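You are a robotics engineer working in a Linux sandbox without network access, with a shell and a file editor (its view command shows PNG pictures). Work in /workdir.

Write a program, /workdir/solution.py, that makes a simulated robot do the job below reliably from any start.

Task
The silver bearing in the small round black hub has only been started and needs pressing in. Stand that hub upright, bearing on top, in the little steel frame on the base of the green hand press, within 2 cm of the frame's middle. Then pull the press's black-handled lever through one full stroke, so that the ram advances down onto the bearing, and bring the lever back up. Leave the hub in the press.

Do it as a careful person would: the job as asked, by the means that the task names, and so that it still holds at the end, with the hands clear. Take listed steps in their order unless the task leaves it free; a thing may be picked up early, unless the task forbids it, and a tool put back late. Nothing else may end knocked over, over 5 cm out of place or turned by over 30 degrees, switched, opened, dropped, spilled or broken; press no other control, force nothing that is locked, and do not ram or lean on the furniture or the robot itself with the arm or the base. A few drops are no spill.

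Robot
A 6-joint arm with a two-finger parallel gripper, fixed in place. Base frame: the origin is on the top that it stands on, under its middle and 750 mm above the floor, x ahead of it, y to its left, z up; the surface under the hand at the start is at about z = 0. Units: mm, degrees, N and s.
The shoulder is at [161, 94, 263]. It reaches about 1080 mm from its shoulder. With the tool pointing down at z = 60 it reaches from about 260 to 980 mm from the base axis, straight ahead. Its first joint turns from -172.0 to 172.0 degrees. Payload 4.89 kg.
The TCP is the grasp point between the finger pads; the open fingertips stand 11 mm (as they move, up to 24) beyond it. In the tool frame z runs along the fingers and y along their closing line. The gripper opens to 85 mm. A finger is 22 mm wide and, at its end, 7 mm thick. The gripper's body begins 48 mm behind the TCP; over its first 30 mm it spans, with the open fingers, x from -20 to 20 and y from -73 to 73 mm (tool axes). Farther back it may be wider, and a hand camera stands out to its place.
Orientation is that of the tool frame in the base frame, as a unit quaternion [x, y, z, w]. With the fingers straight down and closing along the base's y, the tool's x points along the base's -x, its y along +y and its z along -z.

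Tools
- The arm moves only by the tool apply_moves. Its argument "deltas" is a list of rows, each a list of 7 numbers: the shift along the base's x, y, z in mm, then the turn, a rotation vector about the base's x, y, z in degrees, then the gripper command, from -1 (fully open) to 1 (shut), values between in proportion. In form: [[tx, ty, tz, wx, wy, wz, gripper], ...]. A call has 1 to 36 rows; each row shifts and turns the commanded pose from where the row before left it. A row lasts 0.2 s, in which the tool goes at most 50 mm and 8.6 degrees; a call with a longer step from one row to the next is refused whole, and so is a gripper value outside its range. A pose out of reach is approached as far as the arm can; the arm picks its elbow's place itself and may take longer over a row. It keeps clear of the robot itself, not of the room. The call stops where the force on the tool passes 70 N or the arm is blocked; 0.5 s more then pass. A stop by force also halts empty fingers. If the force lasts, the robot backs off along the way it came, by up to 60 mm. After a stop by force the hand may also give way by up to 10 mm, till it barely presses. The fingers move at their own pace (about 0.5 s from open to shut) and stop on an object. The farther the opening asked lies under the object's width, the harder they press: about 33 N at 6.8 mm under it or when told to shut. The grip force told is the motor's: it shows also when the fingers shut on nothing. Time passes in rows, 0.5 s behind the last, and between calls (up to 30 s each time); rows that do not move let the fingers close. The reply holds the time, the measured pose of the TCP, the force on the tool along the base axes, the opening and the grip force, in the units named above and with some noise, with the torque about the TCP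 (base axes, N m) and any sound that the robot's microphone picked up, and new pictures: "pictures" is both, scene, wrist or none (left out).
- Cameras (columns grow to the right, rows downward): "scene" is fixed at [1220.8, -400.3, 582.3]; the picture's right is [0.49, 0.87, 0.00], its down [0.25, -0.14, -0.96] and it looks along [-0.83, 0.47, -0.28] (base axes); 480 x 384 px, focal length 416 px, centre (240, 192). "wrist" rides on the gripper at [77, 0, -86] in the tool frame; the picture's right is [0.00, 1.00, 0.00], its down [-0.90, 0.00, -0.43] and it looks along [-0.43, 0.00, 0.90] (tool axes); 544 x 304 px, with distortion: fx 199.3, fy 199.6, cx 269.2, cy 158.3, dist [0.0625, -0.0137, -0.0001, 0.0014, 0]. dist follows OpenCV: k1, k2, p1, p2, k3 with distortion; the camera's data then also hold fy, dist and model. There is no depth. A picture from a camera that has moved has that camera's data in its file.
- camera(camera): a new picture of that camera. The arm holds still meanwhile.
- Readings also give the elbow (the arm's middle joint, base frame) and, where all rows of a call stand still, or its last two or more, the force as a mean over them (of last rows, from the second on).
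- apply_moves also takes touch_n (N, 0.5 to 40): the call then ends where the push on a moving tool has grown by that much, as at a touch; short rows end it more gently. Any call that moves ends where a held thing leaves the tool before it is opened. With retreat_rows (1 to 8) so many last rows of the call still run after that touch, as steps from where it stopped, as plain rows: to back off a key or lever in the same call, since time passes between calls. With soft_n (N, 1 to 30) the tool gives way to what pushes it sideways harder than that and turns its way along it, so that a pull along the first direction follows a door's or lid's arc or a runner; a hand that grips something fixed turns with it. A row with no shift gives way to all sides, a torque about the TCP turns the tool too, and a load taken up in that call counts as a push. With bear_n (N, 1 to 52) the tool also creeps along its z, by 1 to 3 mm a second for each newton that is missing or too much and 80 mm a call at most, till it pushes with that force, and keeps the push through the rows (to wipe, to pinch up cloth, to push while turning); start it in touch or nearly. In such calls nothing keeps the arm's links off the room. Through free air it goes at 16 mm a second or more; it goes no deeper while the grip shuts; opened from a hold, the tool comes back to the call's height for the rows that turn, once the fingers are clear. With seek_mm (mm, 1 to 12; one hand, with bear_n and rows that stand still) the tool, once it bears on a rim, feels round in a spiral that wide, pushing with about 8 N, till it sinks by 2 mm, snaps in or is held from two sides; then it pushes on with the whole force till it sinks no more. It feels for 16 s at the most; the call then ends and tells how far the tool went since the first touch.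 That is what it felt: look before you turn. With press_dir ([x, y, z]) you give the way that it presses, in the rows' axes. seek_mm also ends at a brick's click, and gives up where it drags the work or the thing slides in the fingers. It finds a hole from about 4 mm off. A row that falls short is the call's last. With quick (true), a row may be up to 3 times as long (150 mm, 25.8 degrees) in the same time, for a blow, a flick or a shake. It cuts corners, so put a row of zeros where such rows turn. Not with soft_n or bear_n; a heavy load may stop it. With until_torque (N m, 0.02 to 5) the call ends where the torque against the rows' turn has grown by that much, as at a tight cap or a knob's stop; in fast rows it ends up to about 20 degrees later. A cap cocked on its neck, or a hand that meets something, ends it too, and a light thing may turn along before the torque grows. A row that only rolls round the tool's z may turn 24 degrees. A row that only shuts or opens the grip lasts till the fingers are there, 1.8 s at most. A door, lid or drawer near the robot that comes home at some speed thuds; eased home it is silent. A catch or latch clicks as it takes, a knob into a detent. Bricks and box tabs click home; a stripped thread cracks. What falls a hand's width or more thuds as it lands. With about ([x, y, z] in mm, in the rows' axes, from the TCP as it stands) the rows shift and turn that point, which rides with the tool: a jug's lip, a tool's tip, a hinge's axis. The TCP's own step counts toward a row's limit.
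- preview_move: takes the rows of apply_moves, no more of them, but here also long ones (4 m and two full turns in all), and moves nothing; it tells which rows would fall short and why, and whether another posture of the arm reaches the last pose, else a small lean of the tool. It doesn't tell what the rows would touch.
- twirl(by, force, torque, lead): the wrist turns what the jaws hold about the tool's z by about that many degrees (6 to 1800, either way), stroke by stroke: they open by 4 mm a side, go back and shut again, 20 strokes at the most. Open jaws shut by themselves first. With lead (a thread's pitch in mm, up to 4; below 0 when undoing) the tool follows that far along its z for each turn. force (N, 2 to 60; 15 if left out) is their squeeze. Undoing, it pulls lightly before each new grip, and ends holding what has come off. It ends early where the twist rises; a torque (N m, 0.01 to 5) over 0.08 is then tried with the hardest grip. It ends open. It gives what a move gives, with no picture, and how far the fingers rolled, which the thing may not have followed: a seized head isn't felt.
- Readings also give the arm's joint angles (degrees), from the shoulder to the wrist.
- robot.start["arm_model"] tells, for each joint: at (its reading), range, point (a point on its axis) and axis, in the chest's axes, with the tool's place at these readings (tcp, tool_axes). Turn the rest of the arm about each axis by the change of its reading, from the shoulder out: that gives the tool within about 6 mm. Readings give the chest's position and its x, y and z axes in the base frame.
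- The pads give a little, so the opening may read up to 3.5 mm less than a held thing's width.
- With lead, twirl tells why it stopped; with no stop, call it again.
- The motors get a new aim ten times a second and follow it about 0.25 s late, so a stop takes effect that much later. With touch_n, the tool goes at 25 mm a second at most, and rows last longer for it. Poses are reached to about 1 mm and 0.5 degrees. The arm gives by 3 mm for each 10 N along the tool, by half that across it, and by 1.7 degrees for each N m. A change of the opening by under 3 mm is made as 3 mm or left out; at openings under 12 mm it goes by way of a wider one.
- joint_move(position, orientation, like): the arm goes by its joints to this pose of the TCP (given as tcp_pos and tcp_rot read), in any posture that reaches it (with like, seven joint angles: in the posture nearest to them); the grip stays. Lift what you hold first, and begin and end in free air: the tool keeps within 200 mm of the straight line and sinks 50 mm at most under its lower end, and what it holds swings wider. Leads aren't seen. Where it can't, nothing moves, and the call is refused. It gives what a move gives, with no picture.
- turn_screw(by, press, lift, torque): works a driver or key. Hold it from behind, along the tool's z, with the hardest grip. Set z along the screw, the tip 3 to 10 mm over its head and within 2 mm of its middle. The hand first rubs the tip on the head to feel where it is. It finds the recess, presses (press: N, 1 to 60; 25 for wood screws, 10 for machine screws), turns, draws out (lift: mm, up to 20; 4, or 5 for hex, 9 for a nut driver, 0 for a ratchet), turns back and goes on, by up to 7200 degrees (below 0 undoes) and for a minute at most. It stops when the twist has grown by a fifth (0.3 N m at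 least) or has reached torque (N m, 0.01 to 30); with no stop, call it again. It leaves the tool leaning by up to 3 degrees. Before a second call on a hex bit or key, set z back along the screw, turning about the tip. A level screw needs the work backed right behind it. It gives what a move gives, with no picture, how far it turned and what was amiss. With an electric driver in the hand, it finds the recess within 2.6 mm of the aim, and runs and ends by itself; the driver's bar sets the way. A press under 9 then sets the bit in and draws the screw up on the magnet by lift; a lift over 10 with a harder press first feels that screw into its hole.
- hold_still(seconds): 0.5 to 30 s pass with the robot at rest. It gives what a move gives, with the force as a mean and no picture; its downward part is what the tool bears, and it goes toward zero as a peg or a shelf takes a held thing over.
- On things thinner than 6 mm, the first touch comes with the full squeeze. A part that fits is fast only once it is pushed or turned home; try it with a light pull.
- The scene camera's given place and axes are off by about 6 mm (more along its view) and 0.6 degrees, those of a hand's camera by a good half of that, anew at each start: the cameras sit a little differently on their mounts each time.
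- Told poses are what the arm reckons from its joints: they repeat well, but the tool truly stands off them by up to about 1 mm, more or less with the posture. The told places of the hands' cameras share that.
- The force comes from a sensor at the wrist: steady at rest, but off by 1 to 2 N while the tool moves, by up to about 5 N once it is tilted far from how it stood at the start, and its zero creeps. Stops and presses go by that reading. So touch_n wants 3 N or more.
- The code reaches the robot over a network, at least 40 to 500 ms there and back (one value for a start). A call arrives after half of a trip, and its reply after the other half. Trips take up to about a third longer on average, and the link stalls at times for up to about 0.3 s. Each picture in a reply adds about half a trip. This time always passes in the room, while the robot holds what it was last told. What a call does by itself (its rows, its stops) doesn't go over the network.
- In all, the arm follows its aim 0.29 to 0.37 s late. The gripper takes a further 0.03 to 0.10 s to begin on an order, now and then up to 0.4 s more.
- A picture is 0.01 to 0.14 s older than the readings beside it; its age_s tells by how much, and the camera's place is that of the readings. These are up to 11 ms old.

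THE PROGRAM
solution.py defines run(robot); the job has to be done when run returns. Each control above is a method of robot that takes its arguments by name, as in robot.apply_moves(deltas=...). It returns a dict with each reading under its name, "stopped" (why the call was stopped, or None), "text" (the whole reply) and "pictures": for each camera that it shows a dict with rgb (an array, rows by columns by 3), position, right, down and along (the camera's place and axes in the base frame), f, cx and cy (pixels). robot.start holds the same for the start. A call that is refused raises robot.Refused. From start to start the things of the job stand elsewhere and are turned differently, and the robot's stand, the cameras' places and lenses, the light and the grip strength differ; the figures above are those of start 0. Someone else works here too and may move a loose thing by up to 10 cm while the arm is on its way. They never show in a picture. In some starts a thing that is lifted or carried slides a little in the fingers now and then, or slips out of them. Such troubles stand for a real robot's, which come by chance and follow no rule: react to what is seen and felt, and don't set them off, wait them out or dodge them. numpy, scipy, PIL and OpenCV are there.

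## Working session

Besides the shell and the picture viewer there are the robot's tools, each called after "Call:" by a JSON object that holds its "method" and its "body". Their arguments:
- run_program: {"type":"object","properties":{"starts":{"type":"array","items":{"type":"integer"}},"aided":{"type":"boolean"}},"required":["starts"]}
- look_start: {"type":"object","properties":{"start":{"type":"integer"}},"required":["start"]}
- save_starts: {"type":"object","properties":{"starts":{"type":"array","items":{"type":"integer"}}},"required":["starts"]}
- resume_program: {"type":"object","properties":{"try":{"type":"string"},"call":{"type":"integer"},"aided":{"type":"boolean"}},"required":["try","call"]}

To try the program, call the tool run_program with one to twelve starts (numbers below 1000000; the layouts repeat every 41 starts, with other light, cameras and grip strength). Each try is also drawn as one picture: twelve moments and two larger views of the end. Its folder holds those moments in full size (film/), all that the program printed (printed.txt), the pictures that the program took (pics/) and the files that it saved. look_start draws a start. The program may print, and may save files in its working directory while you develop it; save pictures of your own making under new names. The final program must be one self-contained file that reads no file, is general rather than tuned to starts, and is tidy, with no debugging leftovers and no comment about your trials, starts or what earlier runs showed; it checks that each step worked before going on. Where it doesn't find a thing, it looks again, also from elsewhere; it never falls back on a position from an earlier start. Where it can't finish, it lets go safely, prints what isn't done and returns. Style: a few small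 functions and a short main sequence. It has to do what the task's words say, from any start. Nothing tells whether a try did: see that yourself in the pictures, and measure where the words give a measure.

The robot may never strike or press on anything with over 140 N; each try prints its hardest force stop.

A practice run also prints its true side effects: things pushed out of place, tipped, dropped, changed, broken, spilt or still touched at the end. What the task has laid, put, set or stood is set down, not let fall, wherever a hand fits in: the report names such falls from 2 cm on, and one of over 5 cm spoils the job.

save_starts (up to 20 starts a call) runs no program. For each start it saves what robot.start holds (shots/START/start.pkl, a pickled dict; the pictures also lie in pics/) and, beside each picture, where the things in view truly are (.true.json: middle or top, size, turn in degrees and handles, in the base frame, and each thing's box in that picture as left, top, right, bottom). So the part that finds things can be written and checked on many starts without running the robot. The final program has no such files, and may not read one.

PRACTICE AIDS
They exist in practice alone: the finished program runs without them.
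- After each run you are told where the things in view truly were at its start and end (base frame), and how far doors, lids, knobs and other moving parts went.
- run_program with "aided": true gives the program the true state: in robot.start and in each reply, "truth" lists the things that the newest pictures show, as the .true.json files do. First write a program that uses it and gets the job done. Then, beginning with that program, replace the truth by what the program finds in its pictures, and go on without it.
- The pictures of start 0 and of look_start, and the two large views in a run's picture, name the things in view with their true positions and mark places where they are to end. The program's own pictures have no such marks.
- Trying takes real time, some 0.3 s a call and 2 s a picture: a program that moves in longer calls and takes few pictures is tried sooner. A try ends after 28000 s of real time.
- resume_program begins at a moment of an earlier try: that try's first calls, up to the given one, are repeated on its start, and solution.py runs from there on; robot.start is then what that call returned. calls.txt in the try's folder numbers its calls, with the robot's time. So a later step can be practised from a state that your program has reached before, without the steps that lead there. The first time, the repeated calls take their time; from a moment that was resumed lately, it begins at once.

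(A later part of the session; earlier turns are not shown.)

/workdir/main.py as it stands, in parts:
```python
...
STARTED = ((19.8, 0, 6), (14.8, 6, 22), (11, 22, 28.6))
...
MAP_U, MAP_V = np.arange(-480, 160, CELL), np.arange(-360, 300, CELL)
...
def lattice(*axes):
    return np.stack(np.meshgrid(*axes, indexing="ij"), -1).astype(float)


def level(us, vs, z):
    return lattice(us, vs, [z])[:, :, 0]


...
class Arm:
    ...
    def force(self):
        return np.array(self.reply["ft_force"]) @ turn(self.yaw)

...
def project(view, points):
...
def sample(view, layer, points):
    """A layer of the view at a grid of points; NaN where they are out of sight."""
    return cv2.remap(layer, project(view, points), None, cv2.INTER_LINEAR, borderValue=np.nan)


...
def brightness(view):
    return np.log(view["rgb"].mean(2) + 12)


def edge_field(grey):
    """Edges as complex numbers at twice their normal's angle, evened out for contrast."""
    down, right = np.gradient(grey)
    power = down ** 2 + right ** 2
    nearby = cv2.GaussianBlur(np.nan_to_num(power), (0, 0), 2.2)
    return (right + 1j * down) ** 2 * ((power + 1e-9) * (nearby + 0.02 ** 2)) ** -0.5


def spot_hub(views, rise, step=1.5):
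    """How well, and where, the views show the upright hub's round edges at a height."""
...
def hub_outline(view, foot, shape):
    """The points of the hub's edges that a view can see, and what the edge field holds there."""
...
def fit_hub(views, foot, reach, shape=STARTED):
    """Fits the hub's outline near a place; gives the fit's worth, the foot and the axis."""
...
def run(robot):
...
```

Call:
{"method": "run_program", "body": {"starts": [7,9,16,17,19,20,21,23,25,26], "aided": true}}

```text
start 7: the program ran to its end; ended at 182 s after 139 calls; force stops 0; side effects: none; picture: runs/015_start7/film.png
truly, at the start (base frame, mm): red-dot spindle hub middle [310.0, -258.0, 11.0], turned -174.0 degrees; press anvil top [500.0, -370.0, 25.0], turned -90.0 degrees; press lever middle [567.0, -410.0, 326.0], turned to -0.0 degrees (shut 0.0, open 110.0)
truly, at the end (base frame, mm): red-dot spindle hub middle [500.0, -370.0, 36.0], turned 104.0 degrees; press anvil top [500.0, -370.0, 25.0], turned -90.0 degrees; press lever middle [567.0, -410.0, 326.0], turned to -0.0 degrees (shut 0.0, open 110.0); lid middle [440.0, -485.0, 41.0], turned -90.0 degrees; white spacer middle [353.0, -438.0, 18.0], turned -90.0 degrees; press ram middle [500.0, -370.0, 165.0], slid to 0.0 (shut 0.0, open 50.0); white spacer middle [374.0, -401.0, 18.0], turned -90.0 degrees; red-dot hub bearing middle [500.0, -370.0, 43.0], slid to 6.6 (shut 0.0, open 7.0); white spacer middle [362.0, -359.0, 18.0], turned -90.0 degrees; white spacer middle [383.0, -336.0, 18.0], turned -90.0 degrees; white spacer middle [358.0, -298.0, 18.0], turned -90.0 degrees; white spacer middle [372.0, -272.0, 18.0], turned -90.0 degrees; curing box drawer middle [538.0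, -720.0, 34.0], slid to 0.0 (shut 0.0, open 170.0); insulating tape middle [720.0, -400.0, 10.0], turned -90.0 degrees; lamp head middle [315.0, -165.0, 28.0], turned -87.0 degrees; colour dial middle [455.0, -140.0, 64.0], turned to 0.0 degrees (shut 0.0, open 200.0)
truly, parts that move: press lever turns from 0 (shut) to 110 (open) degrees: -0 at the start, -0 to 99.8 on the way, -0 at the end; press ram slides from 0 (shut) to 50 (open) mm: 0 at the start, 0 to 43.5 on the way, 0 at the end; motor clamp pads slides from 0 (shut) to 4 (open) mm: -0 at the start, -0 to -0 on the way, -0 at the end; motor clamp turns from 0 (shut) to 95 (open) degrees: 95 at the start, 95 to 95 on the way, 95 at the end; curing box drawer slides from 0 (shut) to 170 (open) mm: 0 at the start, 0 to 0 on the way, 0 at the end; curing box start button slides from 0 (shut) to 4 (open) mm: -0 at the start, -0 to -0 on the way, -0 at the end; red-dot hub bearing slides from 0 (shut) to 7 (open) mm: 0 at the start, 0 to 6.6 on the way, 6.6 at the end; colour dial turns from 0 (shut) to 200 (open) degrees: 0 at the start, 0 to 0 on the way, 0 at the end
Done: the hub stands in the press, its bearing is pressed in and the lever is up.

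start 9: the program ran to its end; ended at 233 s after 202 calls; force stops 0; side effects: none; picture: runs/015_start9/film.png
truly, at the start (base frame, mm): red-dot spindle hub middle [319.0, -330.0, 11.0], turned -90.0 degrees; press anvil top [500.0, -370.0, 25.0], turned -90.0 degrees; press lever middle [567.0, -410.0, 326.0], turned to -0.0 degrees (shut 0.0, open 110.0)
truly, at the end (base frame, mm): red-dot spindle hub middle [502.0, -370.0, 36.0], turned -167.0 degrees; press anvil top [500.0, -370.0, 25.0], turned -90.0 degrees; press lever middle [567.0, -410.0, 326.0], turned to -0.0 degrees (shut 0.0, open 110.0); lid middle [444.0, -485.0, 41.0], turned -90.0 degrees; white spacer middle [357.0, -438.0, 18.0], turned -90.0 degrees; press ram middle [500.0, -370.0, 165.0], slid to 0.0 (shut 0.0, open 50.0); white spacer middle [378.0, -401.0, 18.0], turned -90.0 degrees; red-dot hub bearing middle [502.0, -370.0, 43.0], slid to 6.6 (shut 0.0, open 7.0); white spacer middle [366.0, -359.0, 18.0], turned -90.0 degrees; white spacer middle [387.0, -336.0, 18.0], turned -90.0 degrees; alcohol pad middle [276.0, -600.0, 7.0], turned -90.0 degrees; white spacer middle [362.0, -298.0, 18.0], turned -90.0 degrees; board brush middle [210.0, -570.0, 17.0], turned -90.0 degrees; white spacer middle [376.0, -272.0, 18.0], turned -90.0 degrees; curing box drawer middle [538.0, -720.0, 34.0], slid to 0.0 (shut 0.0, open 170.0); sponge middle [205.0, -695.0, 15.0]
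truly, parts that move: press lever turns from 0 (shut) to 110 (open) degrees: -0 at the start, -0 to 99.8 on the way, -0 at the end; press ram slides from 0 (shut) to 50 (open) mm: 0 at the start, 0 to 43.5 on the way, 0 at the end; motor clamp pads slides from 0 (shut) to 4 (open) mm: -0 at the start, -0 to -0 on the way, -0 at the end; curing box drawer slides from 0 (shut) to 170 (open) mm: 0 at the start, 0 to 0 on the way, 0 at the end; curing box start button slides from 0 (shut) to 4 (open) mm: -0 at the start, -0 to -0 on the way, -0 at the end; red-dot hub bearing slides from 0 (shut) to 7 (open) mm: 0 at the start, 0 to 6.6 on the way, 6.6 at the end; colour dial turns from 0 (shut) to 200 (open) degrees: 0 at the start, 0 to 0 on the way, 0 at the end
Looking again, as the fingers did not close on the hub's boss.
Done: the hub stands in the press, its bearing is pressed in and the lever is up.

start 16: the program ran to its end; ended at 306 s after 401 calls; force stops 0; side effects: none; picture: runs/015_start16/film.png
truly, at the start (base frame, mm): red-dot spindle hub middle [311.0, -330.0, 11.0], turned -90.0 degrees; press anvil top [500.0, -370.0, 25.0], turned -90.0 degrees; press lever middle [567.0, -410.0, 326.0], turned to -0.0 degrees (shut 0.0, open 110.0); press ram middle [500.0, -370.0, 165.0], slid to 0.0 (shut 0.0, open 50.0)
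truly, at the end (base frame, mm): red-dot spindle hub middle [507.0, -370.0, 40.0], turned -105.0 degrees; press anvil top [500.0, -370.0, 25.0], turned -90.0 degrees; press lever middle [567.0, -410.0, 326.0], turned to -0.0 degrees (shut 0.0, open 110.0); press ram middle [500.0, -370.0, 165.0], slid to 0.0 (shut 0.0, open 50.0); board brush middle [210.0, -570.0, 17.0], turned -90.0 degrees; white spacer middle [347.0, -438.0, 18.0], turned -90.0 degrees; lid middle [434.0, -485.0, 41.0], turned -90.0 degrees; alcohol pad middle [276.0, -600.0, 7.0], turned -90.0 degrees; white spacer middle [368.0, -401.0, 18.0], turned -90.0 degrees; white spacer middle [356.0, -359.0, 18.0], turned -90.0 degrees; parts tub middle [434.0, -485.0, 21.0], turned -90.0 degrees; sponge middle [205.0, -695.0, 15.0]; white spacer middle [377.0, -336.0, 18.0], turned -90.0 degrees; white spacer middle [352.0, -298.0, 18.0], turned -90.0 degrees; red-dot hub bearing middle [504.0, -370.0, 53.0], slid to 0.0 (shut 0.0, open 7.0); white spacer middle [366.0, -272.0, 18.0], turned -90.0 degrees
truly, parts that move: press lever turns from 0 (shut) to 110 (open) degrees: -0 at the start, -0 to -0 on the way, -0 at the end; press ram slides from 0 (shut) to 50 (open) mm: 0 at the start, 0 to 0 on the way, 0 at the end; motor clamp pads slides from 0 (shut) to 4 (open) mm: -0 at the start, -0 to -0 on the way, -0 at the end; motor clamp turns from 0 (shut) to 95 (open) degrees: 95 at the start, 95 to 95 on the way, 95 at the end; red-dot hub bearing slides from 0 (shut) to 7 (open) mm: 0 at the start, 0 to 0 on the way, 0 at the end; curing box drawer slides from 0 (shut) to 170 (open) mm: 0 at the start, 0 to 0 on the way, 0 at the end; curing box start button slides from 0 (shut) to 4 (open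) mm: -0 at the start, -0 to -0 on the way, -0 at the end; colour dial turns from 0 (shut) to 200 (open) degrees: 0 at the start, 0 to 0 on the way, 0 at the end
Looking again, as there is no room for the fingers around the hub.
Looking again, as there is no room for the fingers around the hub.
Looking again, as there is no room for the fingers around the hub.
Looking again, as there is no room for the fingers around the hub.
Looking again, as there is no room for the fingers around the hub.
Looking again, as there is no room for the fingers around the hub.
Not done, as the hub could not be stood in the steel frame. Hub in the press: False; bearing pressed in: False.

start 17: the program ran to its end; ended at 147 s after 122 calls; force stops 0; side effects: none; picture: runs/015_start17/film.png
truly, at the start (base frame, mm): red-dot spindle hub middle [511.0, 7.0, 11.0], turned -135.0 degrees; press anvil top [615.0, 92.0, 25.0], turned -45.0 degrees; press lever middle [691.0, 112.0, 326.0], turned to -0.0 degrees (shut 0.0, open 110.0)
truly, at the end (base frame, mm): red-dot spindle hub middle [616.0, 94.0, 36.0], turned -135.0 degrees; press anvil top [615.0, 92.0, 25.0], turned -45.0 degrees; press lever middle [691.0, 112.0, 326.0], turned to -0.0 degrees (shut 0.0, open 110.0); lid middle [690.0, 5.0, 41.0], turned -45.0 degrees; white spacer middle [595.0, -24.0, 18.0], turned -45.0 degrees; parts tub middle [690.0, 5.0, 21.0], turned -45.0 degrees; white spacer middle [584.0, 17.0, 18.0], turned -45.0 degrees; press ram middle [615.0, 92.0, 165.0], slid to 0.0 (shut 0.0, open 50.0); white spacer middle [546.0, 38.0, 18.0], turned -45.0 degrees; red-dot hub bearing middle [616.0, 94.0, 43.0], slid to 6.6 (shut 0.0, open 7.0); white spacer middle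 [543.0, 68.0, 18.0], turned -45.0 degrees; white spacer middle [500.0, 79.0, 18.0], turned -45.0 degrees; white spacer middle [491.0, 107.0, 18.0], turned -45.0 degrees; curing box drawer middle [890.0, -128.0, 34.0], slid to 0.0 (shut 0.0, open 170.0); insulating tape middle [792.0, 227.0, 10.0], turned -45.0 degrees; lamp head middle [339.0, 106.0, 28.0], turned -42.0 degrees
truly, parts that move: press lever turns from 0 (shut) to 110 (open) degrees: -0 at the start, -0 to 99.7 on the way, -0 at the end; press ram slides from 0 (shut) to 50 (open) mm: 0 at the start, 0 to 43.5 on the way, 0 at the end; motor clamp pads slides from 0 (shut) to 4 (open) mm: -0 at the start, -0 to -0 on the way, -0 at the end; motor clamp turns from 0 (shut) to 95 (open) degrees: 95 at the start, 95 to 95 on the way, 95 at the end; red-dot hub bearing slides from 0 (shut) to 7 (open) mm: 0 at the start, 0 to 6.6 on the way, 6.6 at the end; curing box drawer slides from 0 (shut) to 170 (open) mm: 0 at the start, 0 to 0 on the way, 0 at the end; curing box start button slides from 0 (shut) to 4 (open) mm: -0 at the start, -0 to -0 on the way, -0 at the end; colour dial turns from 0 (shut) to 200 (open) degrees: 0 at the start, 0 to 0 on the way, 0 at the end
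Done: the hub stands in the press, its bearing is pressed in and the lever is up.

start 19: the program ran to its end; ended at 146 s after 122 calls; force stops 0; side effects: none; picture: runs/015_start19/film.png
truly, at the start (base frame, mm): red-dot spindle hub middle [357.0, -511.0, 11.0], turned 93.0 degrees; press anvil top [500.0, -370.0, 25.0], turned -90.0 degrees; press lever middle [567.0, -410.0, 326.0], turned to -0.0 degrees (shut 0.0, open 110.0)
truly, at the end (base frame, mm): red-dot spindle hub middle [501.0, -370.0, 36.0], turned 14.0 degrees; press anvil top [500.0, -370.0, 25.0], turned -90.0 degrees; press lever middle [567.0, -410.0, 326.0], turned to -0.0 degrees (shut 0.0, open 110.0); lid middle [449.0, -485.0, 41.0], turned -90.0 degrees; parts tub middle [449.0, -485.0, 21.0], turned -90.0 degrees; white spacer middle [362.0, -438.0, 18.0], turned -90.0 degrees; white spacer middle [383.0, -401.0, 18.0], turned -90.0 degrees; press ram middle [500.0, -370.0, 165.0], slid to 0.0 (shut 0.0, open 50.0); red-dot hub bearing middle [501.0, -370.0, 43.0], slid to 6.6 (shut 0.0, open 7.0); white spacer middle [371.0, -359.0, 18.0], turned -90.0 degrees; white spacer middle [392.0, -336.0, 18.0], turned -90.0 degrees; alcohol pad middle [276.0, -600.0, 7.0], turned -90.0 degrees; white spacer middle [367.0, -298.0, 18.0], turned -90.0 degrees; board brush middle [210.0, -570.0, 17.0], turned -90.0 degrees; white spacer middle [381.0, -272.0, 18.0], turned -90.0 degrees; curing box drawer middle [538.0, -720.0, 34.0], slid to 0.0 (shut 0.0, open 170.0)
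truly, parts that move: press lever turns from 0 (shut) to 110 (open) degrees: -0 at the start, -0 to 99.7 on the way, -0 at the end; press ram slides from 0 (shut) to 50 (open) mm: 0 at the start, 0 to 43.5 on the way, 0 at the end; motor clamp pads slides from 0 (shut) to 4 (open) mm: -0 at the start, -0 to -0 on the way, -0 at the end; red-dot hub bearing slides from 0 (shut) to 7 (open) mm: 0 at the start, 0 to 6.6 on the way, 6.6 at the end; curing box drawer slides from 0 (shut) to 170 (open) mm: 0 at the start, 0 to 0 on the way, 0 at the end; curing box start button slides from 0 (shut) to 4 (open) mm: -0 at the start, -0 to -0 on the way, -0 at the end; colour dial turns from 0 (shut) to 200 (open) degrees: 0 at the start, 0 to 0 on the way, 0 at the end
Done: the hub stands in the press, its bearing is pressed in and the lever is up.

start 20: the program ran to its end; ended at 127 s after 122 calls; force stops 0; side effects: none; picture: runs/015_start20/film.png
truly, at the start (base frame, mm): red-dot spindle hub middle [367.0, -252.0, 11.0], turned 4.0 degrees; press anvil top [500.0, -370.0, 25.0], turned -90.0 degrees; press lever middle [567.0, -410.0, 326.0], turned to -0.0 degrees (shut 0.0, open 110.0)
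truly, at the end (base frame, mm): red-dot spindle hub middle [500.0, -370.0, 36.0], turned -15.0 degrees; press anvil top [500.0, -370.0, 25.0], turned -90.0 degrees; press lever middle [567.0, -410.0, 326.0], turned to -0.0 degrees (shut 0.0, open 110.0); lid middle [485.0, -485.0, 41.0], turned -90.0 degrees; white spacer middle [398.0, -438.0, 18.0], turned -90.0 degrees; parts tub middle [485.0, -485.0, 21.0], turned -90.0 degrees; white spacer middle [419.0, -401.0, 18.0], turned -90.0 degrees; press ram middle [500.0, -370.0, 165.0], slid to 0.0 (shut 0.0, open 50.0); red-dot hub bearing middle [500.0, -370.0, 43.0], slid to 6.6 (shut 0.0, open 7.0); white spacer middle [407.0, -359.0, 18.0], turned -90.0 degrees; white spacer middle [428.0, -336.0, 18.0], turned -90.0 degrees; white spacer middle [403.0, -298.0, 18.0], turned -90.0 degrees; white spacer middle [417.0, -272.0, 18.0], turned -90.0 degrees; curing box drawer middle [538.0, -720.0, 34.0], slid to 0.0 (shut 0.0, open 170.0); insulating tape middle [720.0, -400.0, 10.0], turned -90.0 degrees; lamp head middle [315.0, -165.0, 28.0], turned -87.0 degrees
truly, parts that move: press lever turns from 0 (shut) to 110 (open) degrees: -0 at the start, -0 to 99.7 on the way, -0 at the end; press ram slides from 0 (shut) to 50 (open) mm: 0 at the start, 0 to 43.5 on the way, 0 at the end; motor clamp pads slides from 0 (shut) to 4 (open) mm: -0 at the start, -0 to -0 on the way, -0 at the end; curing box drawer slides from 0 (shut) to 170 (open) mm: 0 at the start, 0 to 0 on the way, 0 at the end; curing box start button slides from 0 (shut) to 4 (open) mm: -0 at the start, -0 to -0 on the way, -0 at the end; red-dot hub bearing slides from 0 (shut) to 7 (open) mm: 0 at the start, 0 to 6.6 on the way, 6.6 at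 the end; colour dial turns from 0 (shut) to 200 (open) degrees: 0 at the start, 0 to 0 on the way, 0 at the end
Done: the hub stands in the press, its bearing is pressed in and the lever is up.

start 21: the program ran to its end; ended at 244 s after 199 calls; force stops 0; side effects: none; picture: runs/015_start21/film.png
truly, at the start (base frame, mm): red-dot spindle hub middle [317.0, -330.0, 11.0], turned -90.0 degrees; press anvil top [500.0, -370.0, 25.0], turned -90.0 degrees; press lever middle [567.0, -410.0, 326.0], turned to -0.0 degrees (shut 0.0, open 110.0)
truly, at the end (base frame, mm): red-dot spindle hub middle [498.0, -370.0, 36.0], turned -100.0 degrees; press anvil top [500.0, -370.0, 25.0], turned -90.0 degrees; press lever middle [567.0, -410.0, 326.0], turned to -0.0 degrees (shut 0.0, open 110.0); lid middle [442.0, -485.0, 41.0], turned -90.0 degrees; parts tub middle [442.0, -485.0, 21.0], turned -90.0 degrees; white spacer middle [355.0, -438.0, 18.0], turned -90.0 degrees; press ram middle [500.0, -370.0, 165.0], slid to 0.0 (shut 0.0, open 50.0); white spacer middle [376.0, -401.0, 18.0], turned -90.0 degrees; red-dot hub bearing middle [498.0, -370.0, 43.0], slid to 6.6 (shut 0.0, open 7.0); white spacer middle [364.0, -359.0, 18.0], turned -90.0 degrees; white spacer middle [385.0, -336.0, 18.0], turned -90.0 degrees; alcohol pad middle [276.0, -600.0, 7.0], turned -90.0 degrees; white spacer middle [360.0, -298.0, 18.0], turned -90.0 degrees; board brush middle [210.0, -570.0, 17.0], turned -90.0 degrees; white spacer middle [374.0, -272.0, 18.0], turned -90.0 degrees; curing box drawer middle [538.0, -720.0, 34.0], slid to 0.0 (shut 0.0, open 170.0)
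truly, parts that move: press lever turns from 0 (shut) to 110 (open) degrees: -0 at the start, -0 to 99.8 on the way, -0 at the end; press ram slides from 0 (shut) to 50 (open) mm: 0 at the start, 0 to 43.5 on the way, 0 at the end; motor clamp pads slides from 0 (shut) to 4 (open) mm: -0 at the start, -0 to -0 on the way, -0 at the end; curing box drawer slides from 0 (shut) to 170 (open) mm: 0 at the start, 0 to 0 on the way, 0 at the end; curing box start button slides from 0 (shut) to 4 (open) mm: -0 at the start, -0 to -0 on the way, -0 at the end; red-dot hub bearing slides from 0 (shut) to 7 (open) mm: 0 at the start, 0 to 6.6 on the way, 6.6 at the end; colour dial turns from 0 (shut) to 200 (open) degrees: 0 at the start, 0 to 0 on the way, 0 at the end
Looking again, as the hub is not where it was.
Done: the hub stands in the press, its bearing is pressed in and the lever is up.

start 23: the program ran to its end; ended at 186 s after 140 calls; force stops 0; side effects: none; picture: runs/015_start23/film.png
truly, at the start (base frame, mm): red-dot spindle hub middle [311.0, -330.0, 11.0], turned -90.0 degrees; press anvil top [500.0, -370.0, 25.0], turned -90.0 degrees; press lever middle [567.0, -410.0, 326.0], turned to -0.0 degrees (shut 0.0, open 110.0); motor clamp pads middle [602.0, 110.0, 168.0], slid to -0.0 (shut 0.0, open 4.0); motor clamp middle [617.0, 110.0, 163.0], turned to 95.0 degrees (shut 0.0, open 95.0)
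truly, at the end (base frame, mm): red-dot spindle hub middle [500.0, -370.0, 36.0], turned -106.0 degrees; press anvil top [500.0, -370.0, 25.0], turned -90.0 degrees; press lever middle [567.0, -410.0, 326.0], turned to -0.0 degrees (shut 0.0, open 110.0); lid middle [436.0, -485.0, 41.0], turned -90.0 degrees; white spacer middle [349.0, -438.0, 18.0], turned -90.0 degrees; press ram middle [500.0, -370.0, 165.0], slid to 0.0 (shut 0.0, open 50.0); white spacer middle [370.0, -401.0, 18.0], turned -90.0 degrees; red-dot hub bearing middle [500.0, -370.0, 43.0], slid to 6.6 (shut 0.0, open 7.0); white spacer middle [358.0, -359.0, 18.0], turned -90.0 degrees; white spacer middle [379.0, -336.0, 18.0], turned -90.0 degrees; white spacer middle [354.0, -298.0, 18.0], turned -90.0 degrees; white spacer middle [368.0, -272.0, 18.0], turned -90.0 degrees; curing box drawer middle [538.0, -720.0, 34.0], slid to 0.0 (shut 0.0, open 170.0); insulating tape middle [720.0, -400.0, 10.0], turned -90.0 degrees; lamp head middle [315.0, -165.0, 28.0], turned -87.0 degrees; colour dial middle [455.0, -140.0, 64.0], turned to 0.0 degrees (shut 0.0, open 200.0)
truly, parts that move: press lever turns from 0 (shut) to 110 (open) degrees: -0 at the start, -0 to 99.8 on the way, -0 at the end; motor clamp pads slides from 0 (shut) to 4 (open) mm: -0 at the start, -0 to -0 on the way, -0 at the end; motor clamp turns from 0 (shut) to 95 (open) degrees: 95 at the start, 95 to 95 on the way, 95 at the end; press ram slides from 0 (shut) to 50 (open) mm: 0 at the start, 0 to 43.5 on the way, 0 at the end; curing box drawer slides from 0 (shut) to 170 (open) mm: 0 at the start, 0 to 0 on the way, 0 at the end; red-dot hub bearing slides from 0 (shut) to 7 (open) mm: 0 at the start, 0 to 6.6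 on the way, 6.6 at the end; curing box start button slides from 0 (shut) to 4 (open) mm: -0 at the start, -0 to -0 on the way, -0 at the end; colour dial turns from 0 (shut) to 200 (open) degrees: 0 at the start, 0 to 0 on the way, 0 at the end
Done: the hub stands in the press, its bearing is pressed in and the lever is up.

start 25: the program ran to its end; ended at 156 s after 123 calls; force stops 0; side effects: none; picture: runs/015_start25/film.png
truly, at the start (base frame, mm): red-dot spindle hub middle [343.0, -396.0, 11.0], turned 174.0 degrees; press anvil top [500.0, -370.0, 25.0], turned -90.0 degrees; press lever middle [567.0, -410.0, 326.0], turned to -0.0 degrees (shut 0.0, open 110.0); press ram middle [500.0, -370.0, 165.0], slid to 0.0 (shut 0.0, open 50.0)
truly, at the end (base frame, mm): red-dot spindle hub middle [502.0, -369.0, 36.0], turned 174.0 degrees; press anvil top [500.0, -370.0, 25.0], turned -90.0 degrees; press lever middle [567.0, -410.0, 326.0], turned to -0.0 degrees (shut 0.0, open 110.0); lid middle [465.0, -500.0, 41.0], turned -90.0 degrees; white spacer middle [378.0, -453.0, 18.0], turned -90.0 degrees; parts tub middle [465.0, -500.0, 21.0], turned -90.0 degrees; white spacer middle [399.0, -416.0, 18.0], turned -90.0 degrees; press ram middle [500.0, -370.0, 165.0], slid to 0.0 (shut 0.0, open 50.0); white spacer middle [387.0, -374.0, 18.0], turned -90.0 degrees; red-dot hub bearing middle [502.0, -369.0, 43.0], slid to 6.6 (shut 0.0, open 7.0); white spacer middle [408.0, -351.0, 18.0], turned -90.0 degrees; white spacer middle [383.0, -313.0, 18.0], turned -90.0 degrees; alcohol pad middle [276.0, -600.0, 7.0], turned -90.0 degrees; white spacer middle [397.0, -287.0, 18.0], turned -90.0 degrees; curing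 box drawer middle [538.0, -720.0, 34.0], slid to 0.0 (shut 0.0, open 170.0); insulating tape middle [720.0, -400.0, 10.0], turned -90.0 degrees
truly, parts that move: press lever turns from 0 (shut) to 110 (open) degrees: -0 at the start, -0 to 99.8 on the way, -0 at the end; press ram slides from 0 (shut) to 50 (open) mm: 0 at the start, 0 to 43.5 on the way, 0 at the end; motor clamp pads slides from 0 (shut) to 4 (open) mm: -0 at the start, -0 to -0 on the way, -0 at the end; motor clamp turns from 0 (shut) to 95 (open) degrees: 95 at the start, 95 to 95 on the way, 95 at the end; red-dot hub bearing slides from 0 (shut) to 7 (open) mm: 0 at the start, 0 to 6.6 on the way, 6.6 at the end; curing box drawer slides from 0 (shut) to 170 (open) mm: 0 at the start, 0 to 0 on the way, 0 at the end; curing box start button slides from 0 (shut) to 4 (open) mm: -0 at the start, -0 to -0 on the way, -0 at the end; colour dial turns from 0 (shut) to 200 (open) degrees: 0 at the start, 0 to 0 on the way, 0 at the end
Done: the hub stands in the press, its bearing is pressed in and the lever is up.

start 26: the program ran to its end; ended at 201 s after 185 calls; force stops 0; side effects: none; picture: runs/015_start26/film.png
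truly, at the start (base frame, mm): red-dot spindle hub middle [328.0, -325.0, 11.0], turned -88.0 degrees; press anvil top [500.0, -370.0, 25.0], turned -90.0 degrees; press lever middle [567.0, -410.0, 326.0], turned to -0.0 degrees (shut 0.0, open 110.0)
truly, at the end (base frame, mm): red-dot spindle hub middle [498.0, -369.0, 36.0], turned -108.0 degrees; press anvil top [500.0, -370.0, 25.0], turned -90.0 degrees; press lever middle [567.0, -410.0, 326.0], turned to -0.0 degrees (shut 0.0, open 110.0); lid middle [488.0, -485.0, 41.0], turned -90.0 degrees; white spacer middle [401.0, -438.0, 18.0], turned -90.0 degrees; parts tub middle [488.0, -485.0, 21.0], turned -90.0 degrees; white spacer middle [422.0, -401.0, 18.0], turned -90.0 degrees; press ram middle [500.0, -370.0, 165.0], slid to 0.0 (shut 0.0, open 50.0); red-dot hub bearing middle [498.0, -369.0, 43.0], slid to 6.6 (shut 0.0, open 7.0); white spacer middle [410.0, -359.0, 18.0], turned -90.0 degrees; white spacer middle [431.0, -336.0, 18.0], turned -90.0 degrees; alcohol pad middle [276.0, -600.0, 7.0], turned -90.0 degrees; white spacer middle [406.0, -298.0, 18.0], turned -90.0 degrees; board brush middle [210.0, -570.0, 17.0], turned -90.0 degrees; white spacer middle [420.0, -272.0, 18.0], turned -90.0 degrees; curing box drawer middle [538.0, -720.0, 34.0], slid to 0.0 (shut 0.0, open 170.0)
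truly, parts that move: press lever turns from 0 (shut) to 110 (open) degrees: -0 at the start, -0 to 99.8 on the way, -0 at the end; press ram slides from 0 (shut) to 50 (open) mm: 0 at the start, 0 to 43.5 on the way, 0 at the end; motor clamp pads slides from 0 (shut) to 4 (open) mm: -0 at the start, -0 to -0 on the way, -0 at the end; curing box start button slides from 0 (shut) to 4 (open) mm: -0 at the start, -0 to -0 on the way, -0 at the end; curing box drawer slides from 0 (shut) to 170 (open) mm: 0 at the start, 0 to 0 on the way, 0 at the end; red-dot hub bearing slides from 0 (shut) to 7 (open) mm: 0 at the start, 0 to 6.6 on the way, 6.6 at the end; colour dial turns from 0 (shut) to 200 (open) degrees: 0 at the start, 0 to 0 on the way, 0 at the end
Looking again, as the fingers did not close on the hub's boss.
Done: the hub stands in the press, its bearing is pressed in and the lever is up.
```

```bash
cd /workdir; cat > lg.sh <<'E'
# compact log view
sed -n '/^align/,$p' runs/$1/log.txt | sed "s/\"joints allow[^]]*\],\? \?//; s/'mean force[^]]*\],\? \?//; s/{}//; s/the force on the tool changed by as much.*/TOUCH/; s/'stopped in //" | grep -v 'w 8[45]\.[0-9] j\|in reach\|^pick None\|^back_off\|^choose_grasp \[\|^locate_hub \[\|^carry \[\|^put_in_press N\|^stroke N\|^spot_hub.* 0\.[0-3]' | awk '/ pic /{p=$0;next} /^fit_hub|^spot_hub/{if(p){sub(/ pic \[\(\[[^]]*\],/," T tilt",p);$0=$0 p};p=""} {print}' | sed 's/ (\([0-9.]*\)s)//; s/\.0\([],]\)/\1/g; s/, /,/g; s/np\.//g' | awk -v m=$2 '{ if (m!="all" && $0 ~ /^   #.* j \[[^]]*\] *$/) next; if (m!="all" && $0 ~ /TOUCH/) next; if($0 ~ /preview/){n++;next} if(n){print "   (" n " previews short)";n=0} print}' | sed 's/ j \[[^]]*\]//' | cut -c1-${3:-170}
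E
bash lg.sh 015_start16 all | sed -n '20,75p'
```

```text
best [-106.7,-186.1,31,60,58] gap 17.1 31
   # 83 69.8 8 at [-106.6,-185.3,81.4] aim [-106.7,-186.1,81,60,58] g 0.0 F [-0.5,1.1,2] w 41.5  
fit_hub 1 near [-102,-178,0] -> [-101.6,-179,1] tilt 1.6 worth 1.06   # 84 T tilt 0)] | [-102.1,-176.9,0]
   # 85 72.9 7 at [-106.3,-186.6,31] aim [-106.3,-187,31,60,58] g 0.1 F [-0.7,0.8,2] w 41.5  
   # 86 74.0 1 at [-106.3,-186.6,31] aim [-106.3,-187,31,60,58] g 37.8 F [-0.9,0.8,2.3] w 30.0  
   # 87 75.3 3 at [-106,-186.4,80.9] aim [-106.3,-187,81,60,58] g 37.5 F [-0.2,0.2,1] w 30.0  
best [-9.3,0,56,0,58] gap -0.8 7
   # 90 79.3 15 at [-79.1,0.3,84] aim [-79.3,0,84,0,58] g 37.8 F [-0.6,3.8,-0.6] w 30.0  
fit_hub 1 near [-69.8,0.3,53] -> [-74.8,0,53] tilt 0.0 worth 0.76   # 91 T tilt 13)] | [-68.8,1.2,47]
   # 92 83.2 9 at [-4.4,0.6,76.1] aim [-4.3,0.2,76,0,58] g 38.1 F [-0.5,3.4,-0.9] w 30.0  
   # 93 84.3 2 at [-4.5,0.8,74] aim [-4.3,0.2,74,0,58] g 37.8 F [-0.6,3.4,-1.8] w 30.0  
   # 94 85.9 12 at [-4.4,0.6,69.3] aim [-4.3,0.2,51,0,58] g 37.6 F [-1,3.2,0.4] w 30.0  {row 5': "TOUCH
lower 13.283327864915599
   # 95 87.0 2 at [-1.2,0.4,73.8] aim [-1.3,0.2,74,0,58] g 37.7 F [-0.8,3.7,-0.9] w 30.0  
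   # 96 88.6 12 at [-1,0.5,69.4] aim [-1.3,0.2,51,0,58] g 37.6 F [-0.5,3.5,0] w 30.0  {row 5': "TOUCH
lower 13.383327864915607
   # 97 89.9 3 at [-7.6,0.2,74.5] aim [-7.3,0.2,74,0,58] g 38.0 F [-0.9,4,-1.7] w 30.0  
   # 98 91.4 12 at [-7.7,-0.1,69.4] aim [-7.3,0.2,51,0,58] g 37.7 F [-0.3,3.6,1.4] w 30.0  {row 5': "TOUCH
lower 13.383327864915607
   # 99 92.6 2 at [-4.5,3.4,74.2] aim [-4.3,3.2,74,0,58] g 37.7 F [-0.8,3.7,-0.9] w 30.0  
   # 100 94.2 12 at [-4.4,3,69] aim [-4.3,3.2,51,0,58] g 37.9 F [-0.4,3.1,0.1] w 30.0  {row 5': "TOUCH
lower 12.983327864915601
   # 101 95.5 3 at [-4.7,-2.6,74.1] aim [-4.3,-2.8,74,0,58] g 38.0 F [-0.5,3.3,-1] w 30.0  
   # 102 97.2 12 at [-4.6,-2.5,69] aim [-4.3,-2.8,51,0,58] g 37.7 F [-0.2,3.3,0.2] w 30.0  {row 5': "TOUCH
lower 12.983327864915601
   # 103 98.5 3 at [1.2,0.9,73.6] aim [1.7,0.2,74,0,58] g 37.6 F [-1.9,3.1,-2.7] w 30.0  
   # 104 99.5 12 at [1.2,0.3,72.6] aim [1.7,0.2,51,0,58] g 37.5 F [-1.3,3.2,-3.3] w 30.0  {row 2': "TOUCH
lower 16.583327864915596
   # 105 101.1 4 at [-10.6,0.4,74.4] aim [-10.3,0.2,74,0,58] g 37.7 F [-0,3.8,-1.1] w 30.0  
   # 106 102.7 12 at [-10.6,0.3,69] aim [-10.3,0.2,51,0,58] g 37.9 F [-0.5,3.5,0.3] w 30.0  {row 5': "TOUCH
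lower 12.983327864915601
   # 107 104.1 3 at [-4.4,0.3,73.3] aim [-4.3,0.2,74,0,58] g 38.2 F [-0.5,2.8,-1.4] w 30.0  
   # 108 105.7 12 at [-4.2,0.2,68.9] aim [-4.3,0.2,51,0,58] g 37.8 F [-0.4,3.1,0.2] w 30.0  {row 5': "TOUCH
lower 12.883327864915607
   # 109 106.8 1 at [-4.3,0.2,68.9] aim [-4.3,0.2,68.7,0,58] g 0.0 F [-0.8,3.3,-0.7] w 41.5  
   # 110 109.2 8 at [-74.5,0.8,97.3] aim [-74.3,0.2,96.7,0,58] g 0.1 F [-0.5,3.9,-1.1] w 41.5  
fit_hub 2 near [0,0,25] -> [9.1,0.2,28.6] tilt 11.5 worth 0.88   # 116 T tilt 12)] | [7.2,0.5,29]
fit_hub 2 near [0,0,25] -> [5.2,0,34.6] tilt 5.0 worth 0.74
inspect_seat (array([ 9.0889812 , 0.17369088,28.57415345]),False_,False_)
best [-0.2,0.2,59.6,0,58] gap -9.9 31
best [10.8,1,62.6,25,-10] gap -22.7 432
choose_grasp SETBACK there is no room for the fingers around the hub
pick SETBACK there is no room for the fingers around the hub
best [-4.8,0,56,0,58] gap -5.3 31
best [6.4,0.3,59.1,10,-10] gap -25.5 432
choose_grasp SETBACK there is no room for the fingers around the hub
pick SETBACK there is no room for the fingers around the hub
best [-4.8,0,56,0,58] gap -5.3 31
best [6.4,0.3,59.1,10,-10] gap -25.5 432
choose_grasp SETBACK there is no room for the fingers around the hub
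pick SETBACK there is no room for the fingers around the hub
best [-4.8,0,56,0,58] gap -5.3 31
best [6.4,0.3,59.1,10,-10] gap -25.5 432
choose_grasp SETBACK there is no room for the fingers around the hub
pick SETBACK there is no room for the fingers around the hub
best [-4.8,0,56,0,58] gap -5.3 31
```

```bash
cd /workdir && cat data.py; cat > e9.py <<'E'
from main import *
import data,sys
arm,pics=data.run('015_start16')
print([(i,p['tilt']) for i,p in enumerate(pics) if p.get('tilt')][:6], pics[0].keys())
E
python3 e9.py
```

```text
import glob,re,pickle,ast,numpy as np,cv2
from dev import load
import main as M
from scipy.spatial.transform import Rotation as Rot
CAM=np.array([[0,1,0],[-0.9026,0,-0.4305],[-0.4305,0,0.9026]])
def run(name):
    """list of dicts: view (press frame), truth foot, tilt, width, call"""
    fs=sorted(glob.glob(f'runs/{name}/pics/*_wrist.png'),key=lambda f:int(f.split('/')[-1].split('_')[0]))[1:]
    m=pickle.load(open(sorted(glob.glob(f'runs/{name}/map*.pkl'))[0],'rb'))
    arm=M.Arm.__new__(M.Arm); arm.origin,arm.yaw,arm.mount_error=m['origin'],m['yaw'],m['mount']
    out=[];w=85;aim=None
    for l in open(f'runs/{name}/log.txt'):
        k=re.search(r' w ([\d.]+) j',l)
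        if k: w=float(k[1]); aim=ast.literal_eval(re.search(r'aim (\[.*?\])',l)[1])
        k=re.match(r'\s+# (\d+) pic (.*)',l)
        if k:
            p=load(fs[len(out)]); t=ast.literal_eval(k[2].split("|")[0])
            R=np.array([p['right'],p['down'],p['along']]).T@CAM
            rep=dict(gripper_width=w,tcp_rot=Rot.from_matrix(R).as_quat(),tcp_pos=p['position']-R@[77,0,-86])
            out.append(dict(raw=p,pic=wf(p,rep),call=int(k[1]),w=w,aim=np.array(aim),file=fs[len(out)],
                 foot=arm.local(np.array(t[0][0]))-[0,0,11] if t else None,tilt=t[0][1] if t else None))
            out[-1]['view']=arm.view(out[-1]['pic'])
    return arm,out
def wf(p,rep):
    axes=Rot.from_quat(rep['tcp_rot']);w=rep['gripper_width']
    return M.without(p,[axes.apply(M.fill([b],10))+rep['tcp_pos'] for b in M.finger_boxes(w)],1 if w<35 else 4)
[(22, 1), (24, 13), (25, 12), (26, 12), (27, 12), (28, 12)] dict_keys(['raw', 'pic', 'call', 'w', 'aim', 'file', 'foot', 'tilt', 'view'])
```

```bash
cd /workdir && cat > e9.py <<'E'
from main import *
import data,sys
arm,pics=data.run('015_start16')
p=pics[24]; view=p['view']; foot=np.array([-69.8,0.3,53])
field=edge_field(cv2.GaussianBlur(brightness(view), (3, 3), 0.8))
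pts,want=hub_outline(view,foot,STARTED)
def w(P):
    v=sum(sample(view,np.float32(f(field)),P)*f(want) for f in (np.real,np.imag)); return np.nansum(v,1)/(np.isfinite(v).sum(1)+10)
ims=[]
for t in range(-25,26,2):
    R=Rot.from_euler('y',t,degrees=True).as_matrix()
    S=lattice(np.arange(-12,12,.5),np.arange(-2,2.1,.5),np.arange(-14,6,1)).reshape(-1,3)
    s=w(pts@R.T+foot+S[:,None]); i=s.argmax(); print(t,S[i],round(s[i],2),end='; ')
    if t in(-13,1):
        im=cv2.resize(np.uint8(255*(p['raw']['rgb']/255.)**.6),None,fx=6,fy=6,interpolation=cv2.INTER_CUBIC)
        for q in project(view,pts@R.T+foot+S[i]): cv2.circle(im,tuple(np.int32(q*6+2.5).tolist()),2,(255,0,0),-1)
        c=np.int32(project(view,foot+[0,0,12])*6); ims.append(im[c[1]-240:c[1]+240,c[0]-240:c[0]+240,::-1])
cv2.imwrite('/tmp/a.jpg',np.hstack(ims))
E
python3 e9.py
```

```text
-25 [ 7.5 -0.5  0. ] 0.87; -23 [ 7.  -0.5 -1. ] 0.92; -21 [ 7.  -0.5 -4. ] 0.86; -19 [ 5.5 -0.5 -3. ] 0.8; -17 [ 4.  -0.5 -2. ] 0.8; -15 [ 2.5 -0.5 -1. ] 0.87; -13 [ 2.  0. -2.] 0.95; -11 [ 1.5 -0.5 -3. ] 0.91; -9 [ 0.5 -0.5 -3. ] 0.88; -7 [-0.5 -0.5 -3. ] 0.82; -5 [-1.5 -0.5 -3. ] 0.74; -3 [-3.  -0.5 -2. ] 0.71; -1 [-4.  -0.5 -2. ] 0.76; 1 [-4.5  0.  -3. ] 0.75; 3 [-6.5 -0.5  0. ] 0.7; 5 [-7.5 -0.5  0. ] 0.71; 7 [-9.  -0.5  2. ] 0.69; 9 [-10.5  -0.5   4. ] 0.63; 11 [-5.5  0.  -8. ] 0.61; 13 [ -5.5   0.  -10. ] 0.61; 15 [-9.  -0.5 -3. ] 0.57; 17 [ -1.5  -1.  -10. ] 0.56; 19 [ -1.5   0.  -11. ] 0.59; 21 [ -7.   0. -12.] 0.57; 23 [-3.5 -0.5 -8. ] 0.55; 25 [ -8.   0. -12.] 0.52; 
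```

View /tmp/a.jpg

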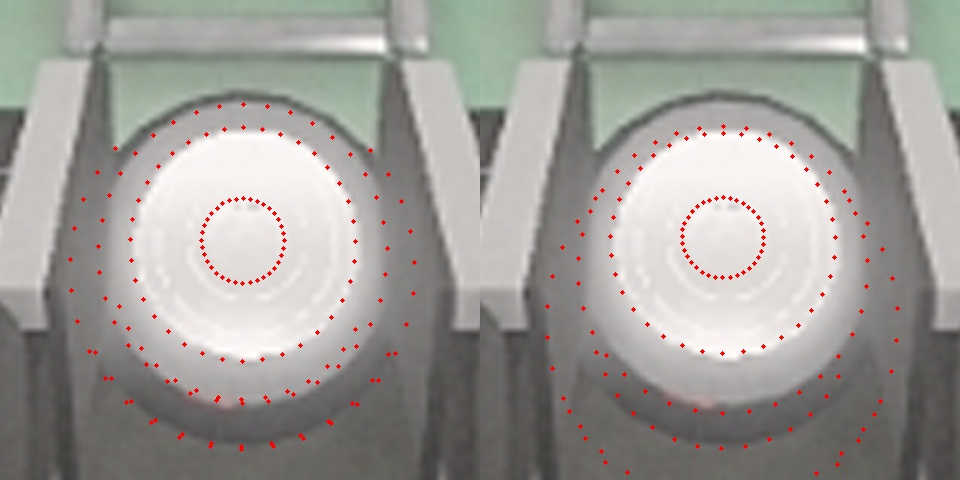

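```bash
cd /workdir && for s in 9 26; do bash lg.sh 015_start$s all 150 | grep -B4 -A7 "pick SETBACK" | grep -v "^best"; echo; done; for r in runs/015_*; do echo -n "$r "; grep "^lower" $r/log.txt | awk '{printf "%.1f ",$2}'; echo; done
```

```text
   # 67 65.2 5 at [-186.3,39.2,85] aim [-186.7,38.7,84.9,5,20] g 0.0 F [1.4,0,0] w 42.4  
fit_hub 1 near [-183,39,0] -> [-182.2,38.3,2.5] tilt 0.5 worth 0.96   # 68 T tilt 0)] | [-180.5,38.3,0]
   # 69 68.6 6 at [-185.3,38,34.9] aim [-185.9,38,34.9,5,20] g 0.1 F [0.4,0.2,0.5] w 42.4  
   # 70 70.1 1 at [-185.3,38.1,34.9] aim [-185.9,38,34.9,5,20] g 31.2 F [0.6,-0.1,0.2] w 0.0  
pick SETBACK the fingers did not close on the hub's boss
   # 71 71.3 1 at [-185.3,38,34.8] aim [-185.9,38,34.9,5,20] g 0.1 F [0.1,-0.1,0.2] w 42.4  
   # 72 73.8 4 at [-185.6,38.3,84.9] aim [-185.9,38,84.9,5,20] g 0.0 F [0.2,-0.3,-0.5] w 42.4  
   # 74 77.4 12 at [-204.2,-212.3,286.6] aim [-204.3,-212.2,286.3,90,31.8] g 0.1 F [-0.2,0.5,0.1] w 42.4  
spot_hub [-169.5,132,14] 0.49   # 125 T tilt 0)] | [-168.2,136.4,0]
   # 129 124.3 13 at [-169.5,135.8,84.1] aim [-169.5,136.1,84.1,90,10] g 0.1 F [0.5,-0.1,0.6] w 42.0  

   # 67 61.3 4 at [-176.6,45.5,85.3] aim [-176.5,45.5,84.9,-5,30] g 0.1 F [0.5,-0.5,0.4] w 42.3  
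fit_hub 1 near [-171,45,0] -> [-170.8,46,0] tilt 0.0 worth 0.94   # 68 T tilt 0)] | [-170.7,45.7,0]
   # 69 64.7 6 at [-176.5,46.8,34.7] aim [-176.2,46.5,34.9,-5,30] g 0.2 F [0.4,-0.5,0.7] w 42.3  
   # 70 66.8 1 at [-176.6,46.8,34.7] aim [-176.2,46.5,34.9,-5,30] g 31.1 F [0.7,-0.7,0.6] w 0.0  
pick SETBACK the fingers did not close on the hub's boss
   # 71 68.0 1 at [-176.6,46.8,34.7] aim [-176.2,46.5,34.9,-5,30] g 0.0 F [0.6,-0.5,0.7] w 42.0  
   # 72 69.7 4 at [-176.8,46.9,85.2] aim [-176.2,46.5,84.9,-5,30] g 0.1 F [0.2,-1,0.3] w 42.0  
   # 74 73.4 13 at [-204.2,-211.9,286.8] aim [-204.3,-212.2,286.3,90,31.8] g 0.0 F [-1.6,0.3,-0.3] w 42.0  
   # 128 116.4 9 at [-142.7,-13.2,81.3] aim [-142.5,-12.9,81,15,58] g 0.1 F [0.1,-0.6,0.8] w 42.0  
fit_hub 1 near [-133.5,-10.5,0] -> [-131.7,-10.6,1] tilt 0.5 worth 0.99   # 129 T tilt 0)] | [-132,-11.6,0]
   # 130 119.8 7 at [-140.8,-13,31.6] aim [-140.7,-13,31,15,58] g 0.0 F [-0.2,-0.4,0.6] w 42.0  

runs/015_start16 2.1 13.3 13.4 13.4 13.0 13.0 16.6 13.0 12.9 
runs/015_start17 -0.1 
runs/015_start19 0.2 
runs/015_start20 2.4 
runs/015_start21 0.5 -1.1 
runs/015_start23 -0.4 0.3 
runs/015_start25 -0.1 
runs/015_start26 0.4 
runs/015_start7 -0.2 0.6 
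runs/015_start9 0.7 1.0 
```

```bash
cd /workdir && cat > e10.py <<'E'
from main import *
import data,sys,glob
def scoremap(views, rise, step=1.5):
    us, vs = np.arange(MAP_U[0], MAP_U[-1], step), np.arange(MAP_V[0], MAP_V[-1], step)
    span = np.arange(-24, 24.1, step) + 1e-6
    around, scores = span + 1j * span[:, None], 0
    for (radius, _, top), weight in zip(STARTED, (0.25, 0.25, 0.5)):
        fields = np.array([edge_field(sample(view, brightness(view), level(us, vs, rise + top))) for view in views])
        field = np.nansum(fields, 0) / np.maximum(np.isfinite(fields).sum(0), 0.5 * len(views))
        ring = np.exp(-(np.abs(around) - radius) ** 2 / 2)
        ring = weight * ring / ring.sum() * around / around.conj()
        scores = scores + cv2.filter2D(field.real, -1, ring.real) + cv2.filter2D(field.imag, -1, ring.imag)
    return scores, level(us,vs,rise)
for r in sorted(glob.glob('runs/01[0125]_*'))[int(sys.argv[1])::2]:
    arm,pics=data.run(r[5:]); groups=[[]]
    for p in pics:
        if p['w']>80: groups[-1].append(p)
        else: groups.append([])
    for g in groups:
        if not 10<len(g)<22: continue
        f=[p['foot'] for p in g if p['foot'] is not None]; 
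        if not f: continue
        f=f[-1]; views=[p['view'] for p in g]
        S,P=map(np.array,zip(*[scoremap(views,z) for z in (0,14,25)]))
        near=np.linalg.norm(P[...,:2]-f[:2],axis=-1)<25
        o=[]
        for m in near,~near:
            i=np.unravel_index(np.where(m,S,-9).argmax(),S.shape); o.append('%s %.2f/%.2f'%(P[i].astype(int),S[i],fit_hub(views,P[i],2)[0]))
        print(r[5:],*o,max(p['tilt'] or 0 for p in g) or '',flush=True)
E
(python3 e10.py 0 > /tmp/o0 & python3 e10.py 1 > /tmp/o1; wait); cat /tmp/o0 /tmp/o1 | sort | tr -s ' '
```

```text
010_start0 [-142 -43 0] 0.97/0.87 [-102 -54 0] 0.46/0.45 
010_start0 [-187 21 0] 0.94/0.87 [-102 -54 0] 0.45/0.43 
010_start1 [-160 -30 0] 0.95/0.87 [-81 -31 0] 0.49/0.46 
010_start12 [-379 -124 0] 0.90/0.88 [-133 -31 0] 0.59/0.53 
010_start12 [-381 -51 0] 0.92/0.88 [-133 -31 0] 0.60/0.53 
010_start12 [-81 4 0] 0.91/0.84 [-132 -31 0] 0.57/0.52 
010_start22 [49 72 0] 0.69/0.72 [-103 -67 0] 0.36/0.37 
011_start12 [-81 3 0] 0.90/0.84 [-153 -69 0] 0.55/0.48 
011_start18 [-348 94 0] 0.92/0.91 [-151 -69 0] 0.39/0.39 
011_start18 [-384 181 0] 0.93/0.98 [-130 -31 0] 0.40/0.41 
011_start24 [-109 -157 0] 0.88/0.80 [-292 -232 14] 0.36/0.33 
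011_start24 [-190 124 0] 0.91/0.93 [-292 -232 14] 0.33/0.30 
011_start4 [-141 40 0] 0.89/0.92 [-294 -234 14] 0.38/0.33 
011_start8 [-21 87 0] 0.70/0.72 [-132 -31 0] 0.42/0.42 
012_start10 [-189 58 0] 0.84/0.79 [-103 -69 0] 0.41/0.40 
012_start11 [ 6 78 0] 0.73/0.72 [-187 211 0] 0.34/0.34 
012_start11 [-124 21 0] 0.78/0.72 [-192 283 0] 0.39/0.40 
012_start11 [-24 75 0] 0.74/0.73 [-294 -166 0] 0.31/0.31 
012_start13 [-175 42 0] 0.99/0.97 [-294 -231 14] 0.37/0.34 
012_start13 [-183 12 0] 0.99/0.95 [-292 -231 14] 0.33/0.31 
012_start14 [-186 19 0] 0.92/0.85 [-145 -69 0] 0.44/0.42 
012_start15 [-150 -163 0] 0.93/0.84 [-102 -52 0] 0.47/0.43 
012_start18 [-348 94 0] 0.92/0.91 [-151 -69 0] 0.40/0.40 
012_start18 [-357 0 0] 0.95/0.95 [-130 -31 0] 0.41/0.42 
012_start3 [-189 -40 0] 0.92/0.85 [-102 -48 0] 0.43/0.41 
012_start6 [-138 117 0] 0.86/0.88 [-99 -69 0] 0.52/0.47 
012_start7 [-163 -127 0] 0.96/0.85 [-148 -69 0] 0.48/0.43 
012_start7 [-190 112 0] 0.83/0.84 [-148 -69 0] 0.47/0.42 
012_start7 [-91 -93 14] 0.35/0.35 [-118 33 0] 0.49/0.45 126
012_start7 [-93 -94 14] 0.33/0.32 [-148 -69 0] 0.46/0.42 126
012_start7 [-93 -94 14] 0.34/0.34 [-148 -69 0] 0.46/0.42 126
012_start7 [-93 -94 14] 0.35/0.34 [-148 -69 0] 0.47/0.42 126
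012_start7 [-94 -94 14] 0.35/0.35 [-118 33 0] 0.48/0.44 126
012_start9 [-183 39 0] 0.80/0.82 [-145 -69 0] 0.41/0.39 
015_start16 [-189 39 0] 0.92/0.92 [-291 -234 14] 0.35/0.32 
015_start17 [-135 13 0] 0.84/0.82 [-97 -69 0] 0.43/0.41 
015_start19 [-142 -142 0] 0.97/0.87 [-292 -234 14] 0.38/0.34 
015_start20 [-133 118 0] 0.91/0.94 [-105 -69 0] 0.41/0.40 
015_start21 [-177 -15 0] 0.88/0.84 [-291 -231 14] 0.38/0.33 
015_start21 [-181 39 0] 0.82/0.81 [-295 -163 0] 0.35/0.31 
015_start23 [-189 39 0] 0.91/0.86 [-153 -69 0] 0.40/0.41 
015_start25 [-157 -25 0] 0.84/0.83 [-294 -232 14] 0.39/0.33 
015_start26 [-133 -10 0] 0.96/0.94 [-102 -69 0] 0.40/0.40 
015_start26 [-171 45 0] 0.97/0.93 [-186 210 14] 0.38/0.33 
015_start7 [-189 112 0] 0.85/0.85 [-148 -69 0] 0.47/0.43 
015_start9 [-169 138 0] 0.79/0.84 [-145 -69 0] 0.42/0.40 
015_start9 [-183 39 0] 0.79/0.81 [-145 -69 0] 0.41/0.39 /workdir/main.py:424: RuntimeWarning: invalid value encountered in divide
  return points[~hidden], (normal / normal.conj())[~hidden]
/workdir/main.py:424: RuntimeWarning: invalid value encountered in divide
  return points[~hidden], (normal / normal.conj())[~hidden]
```

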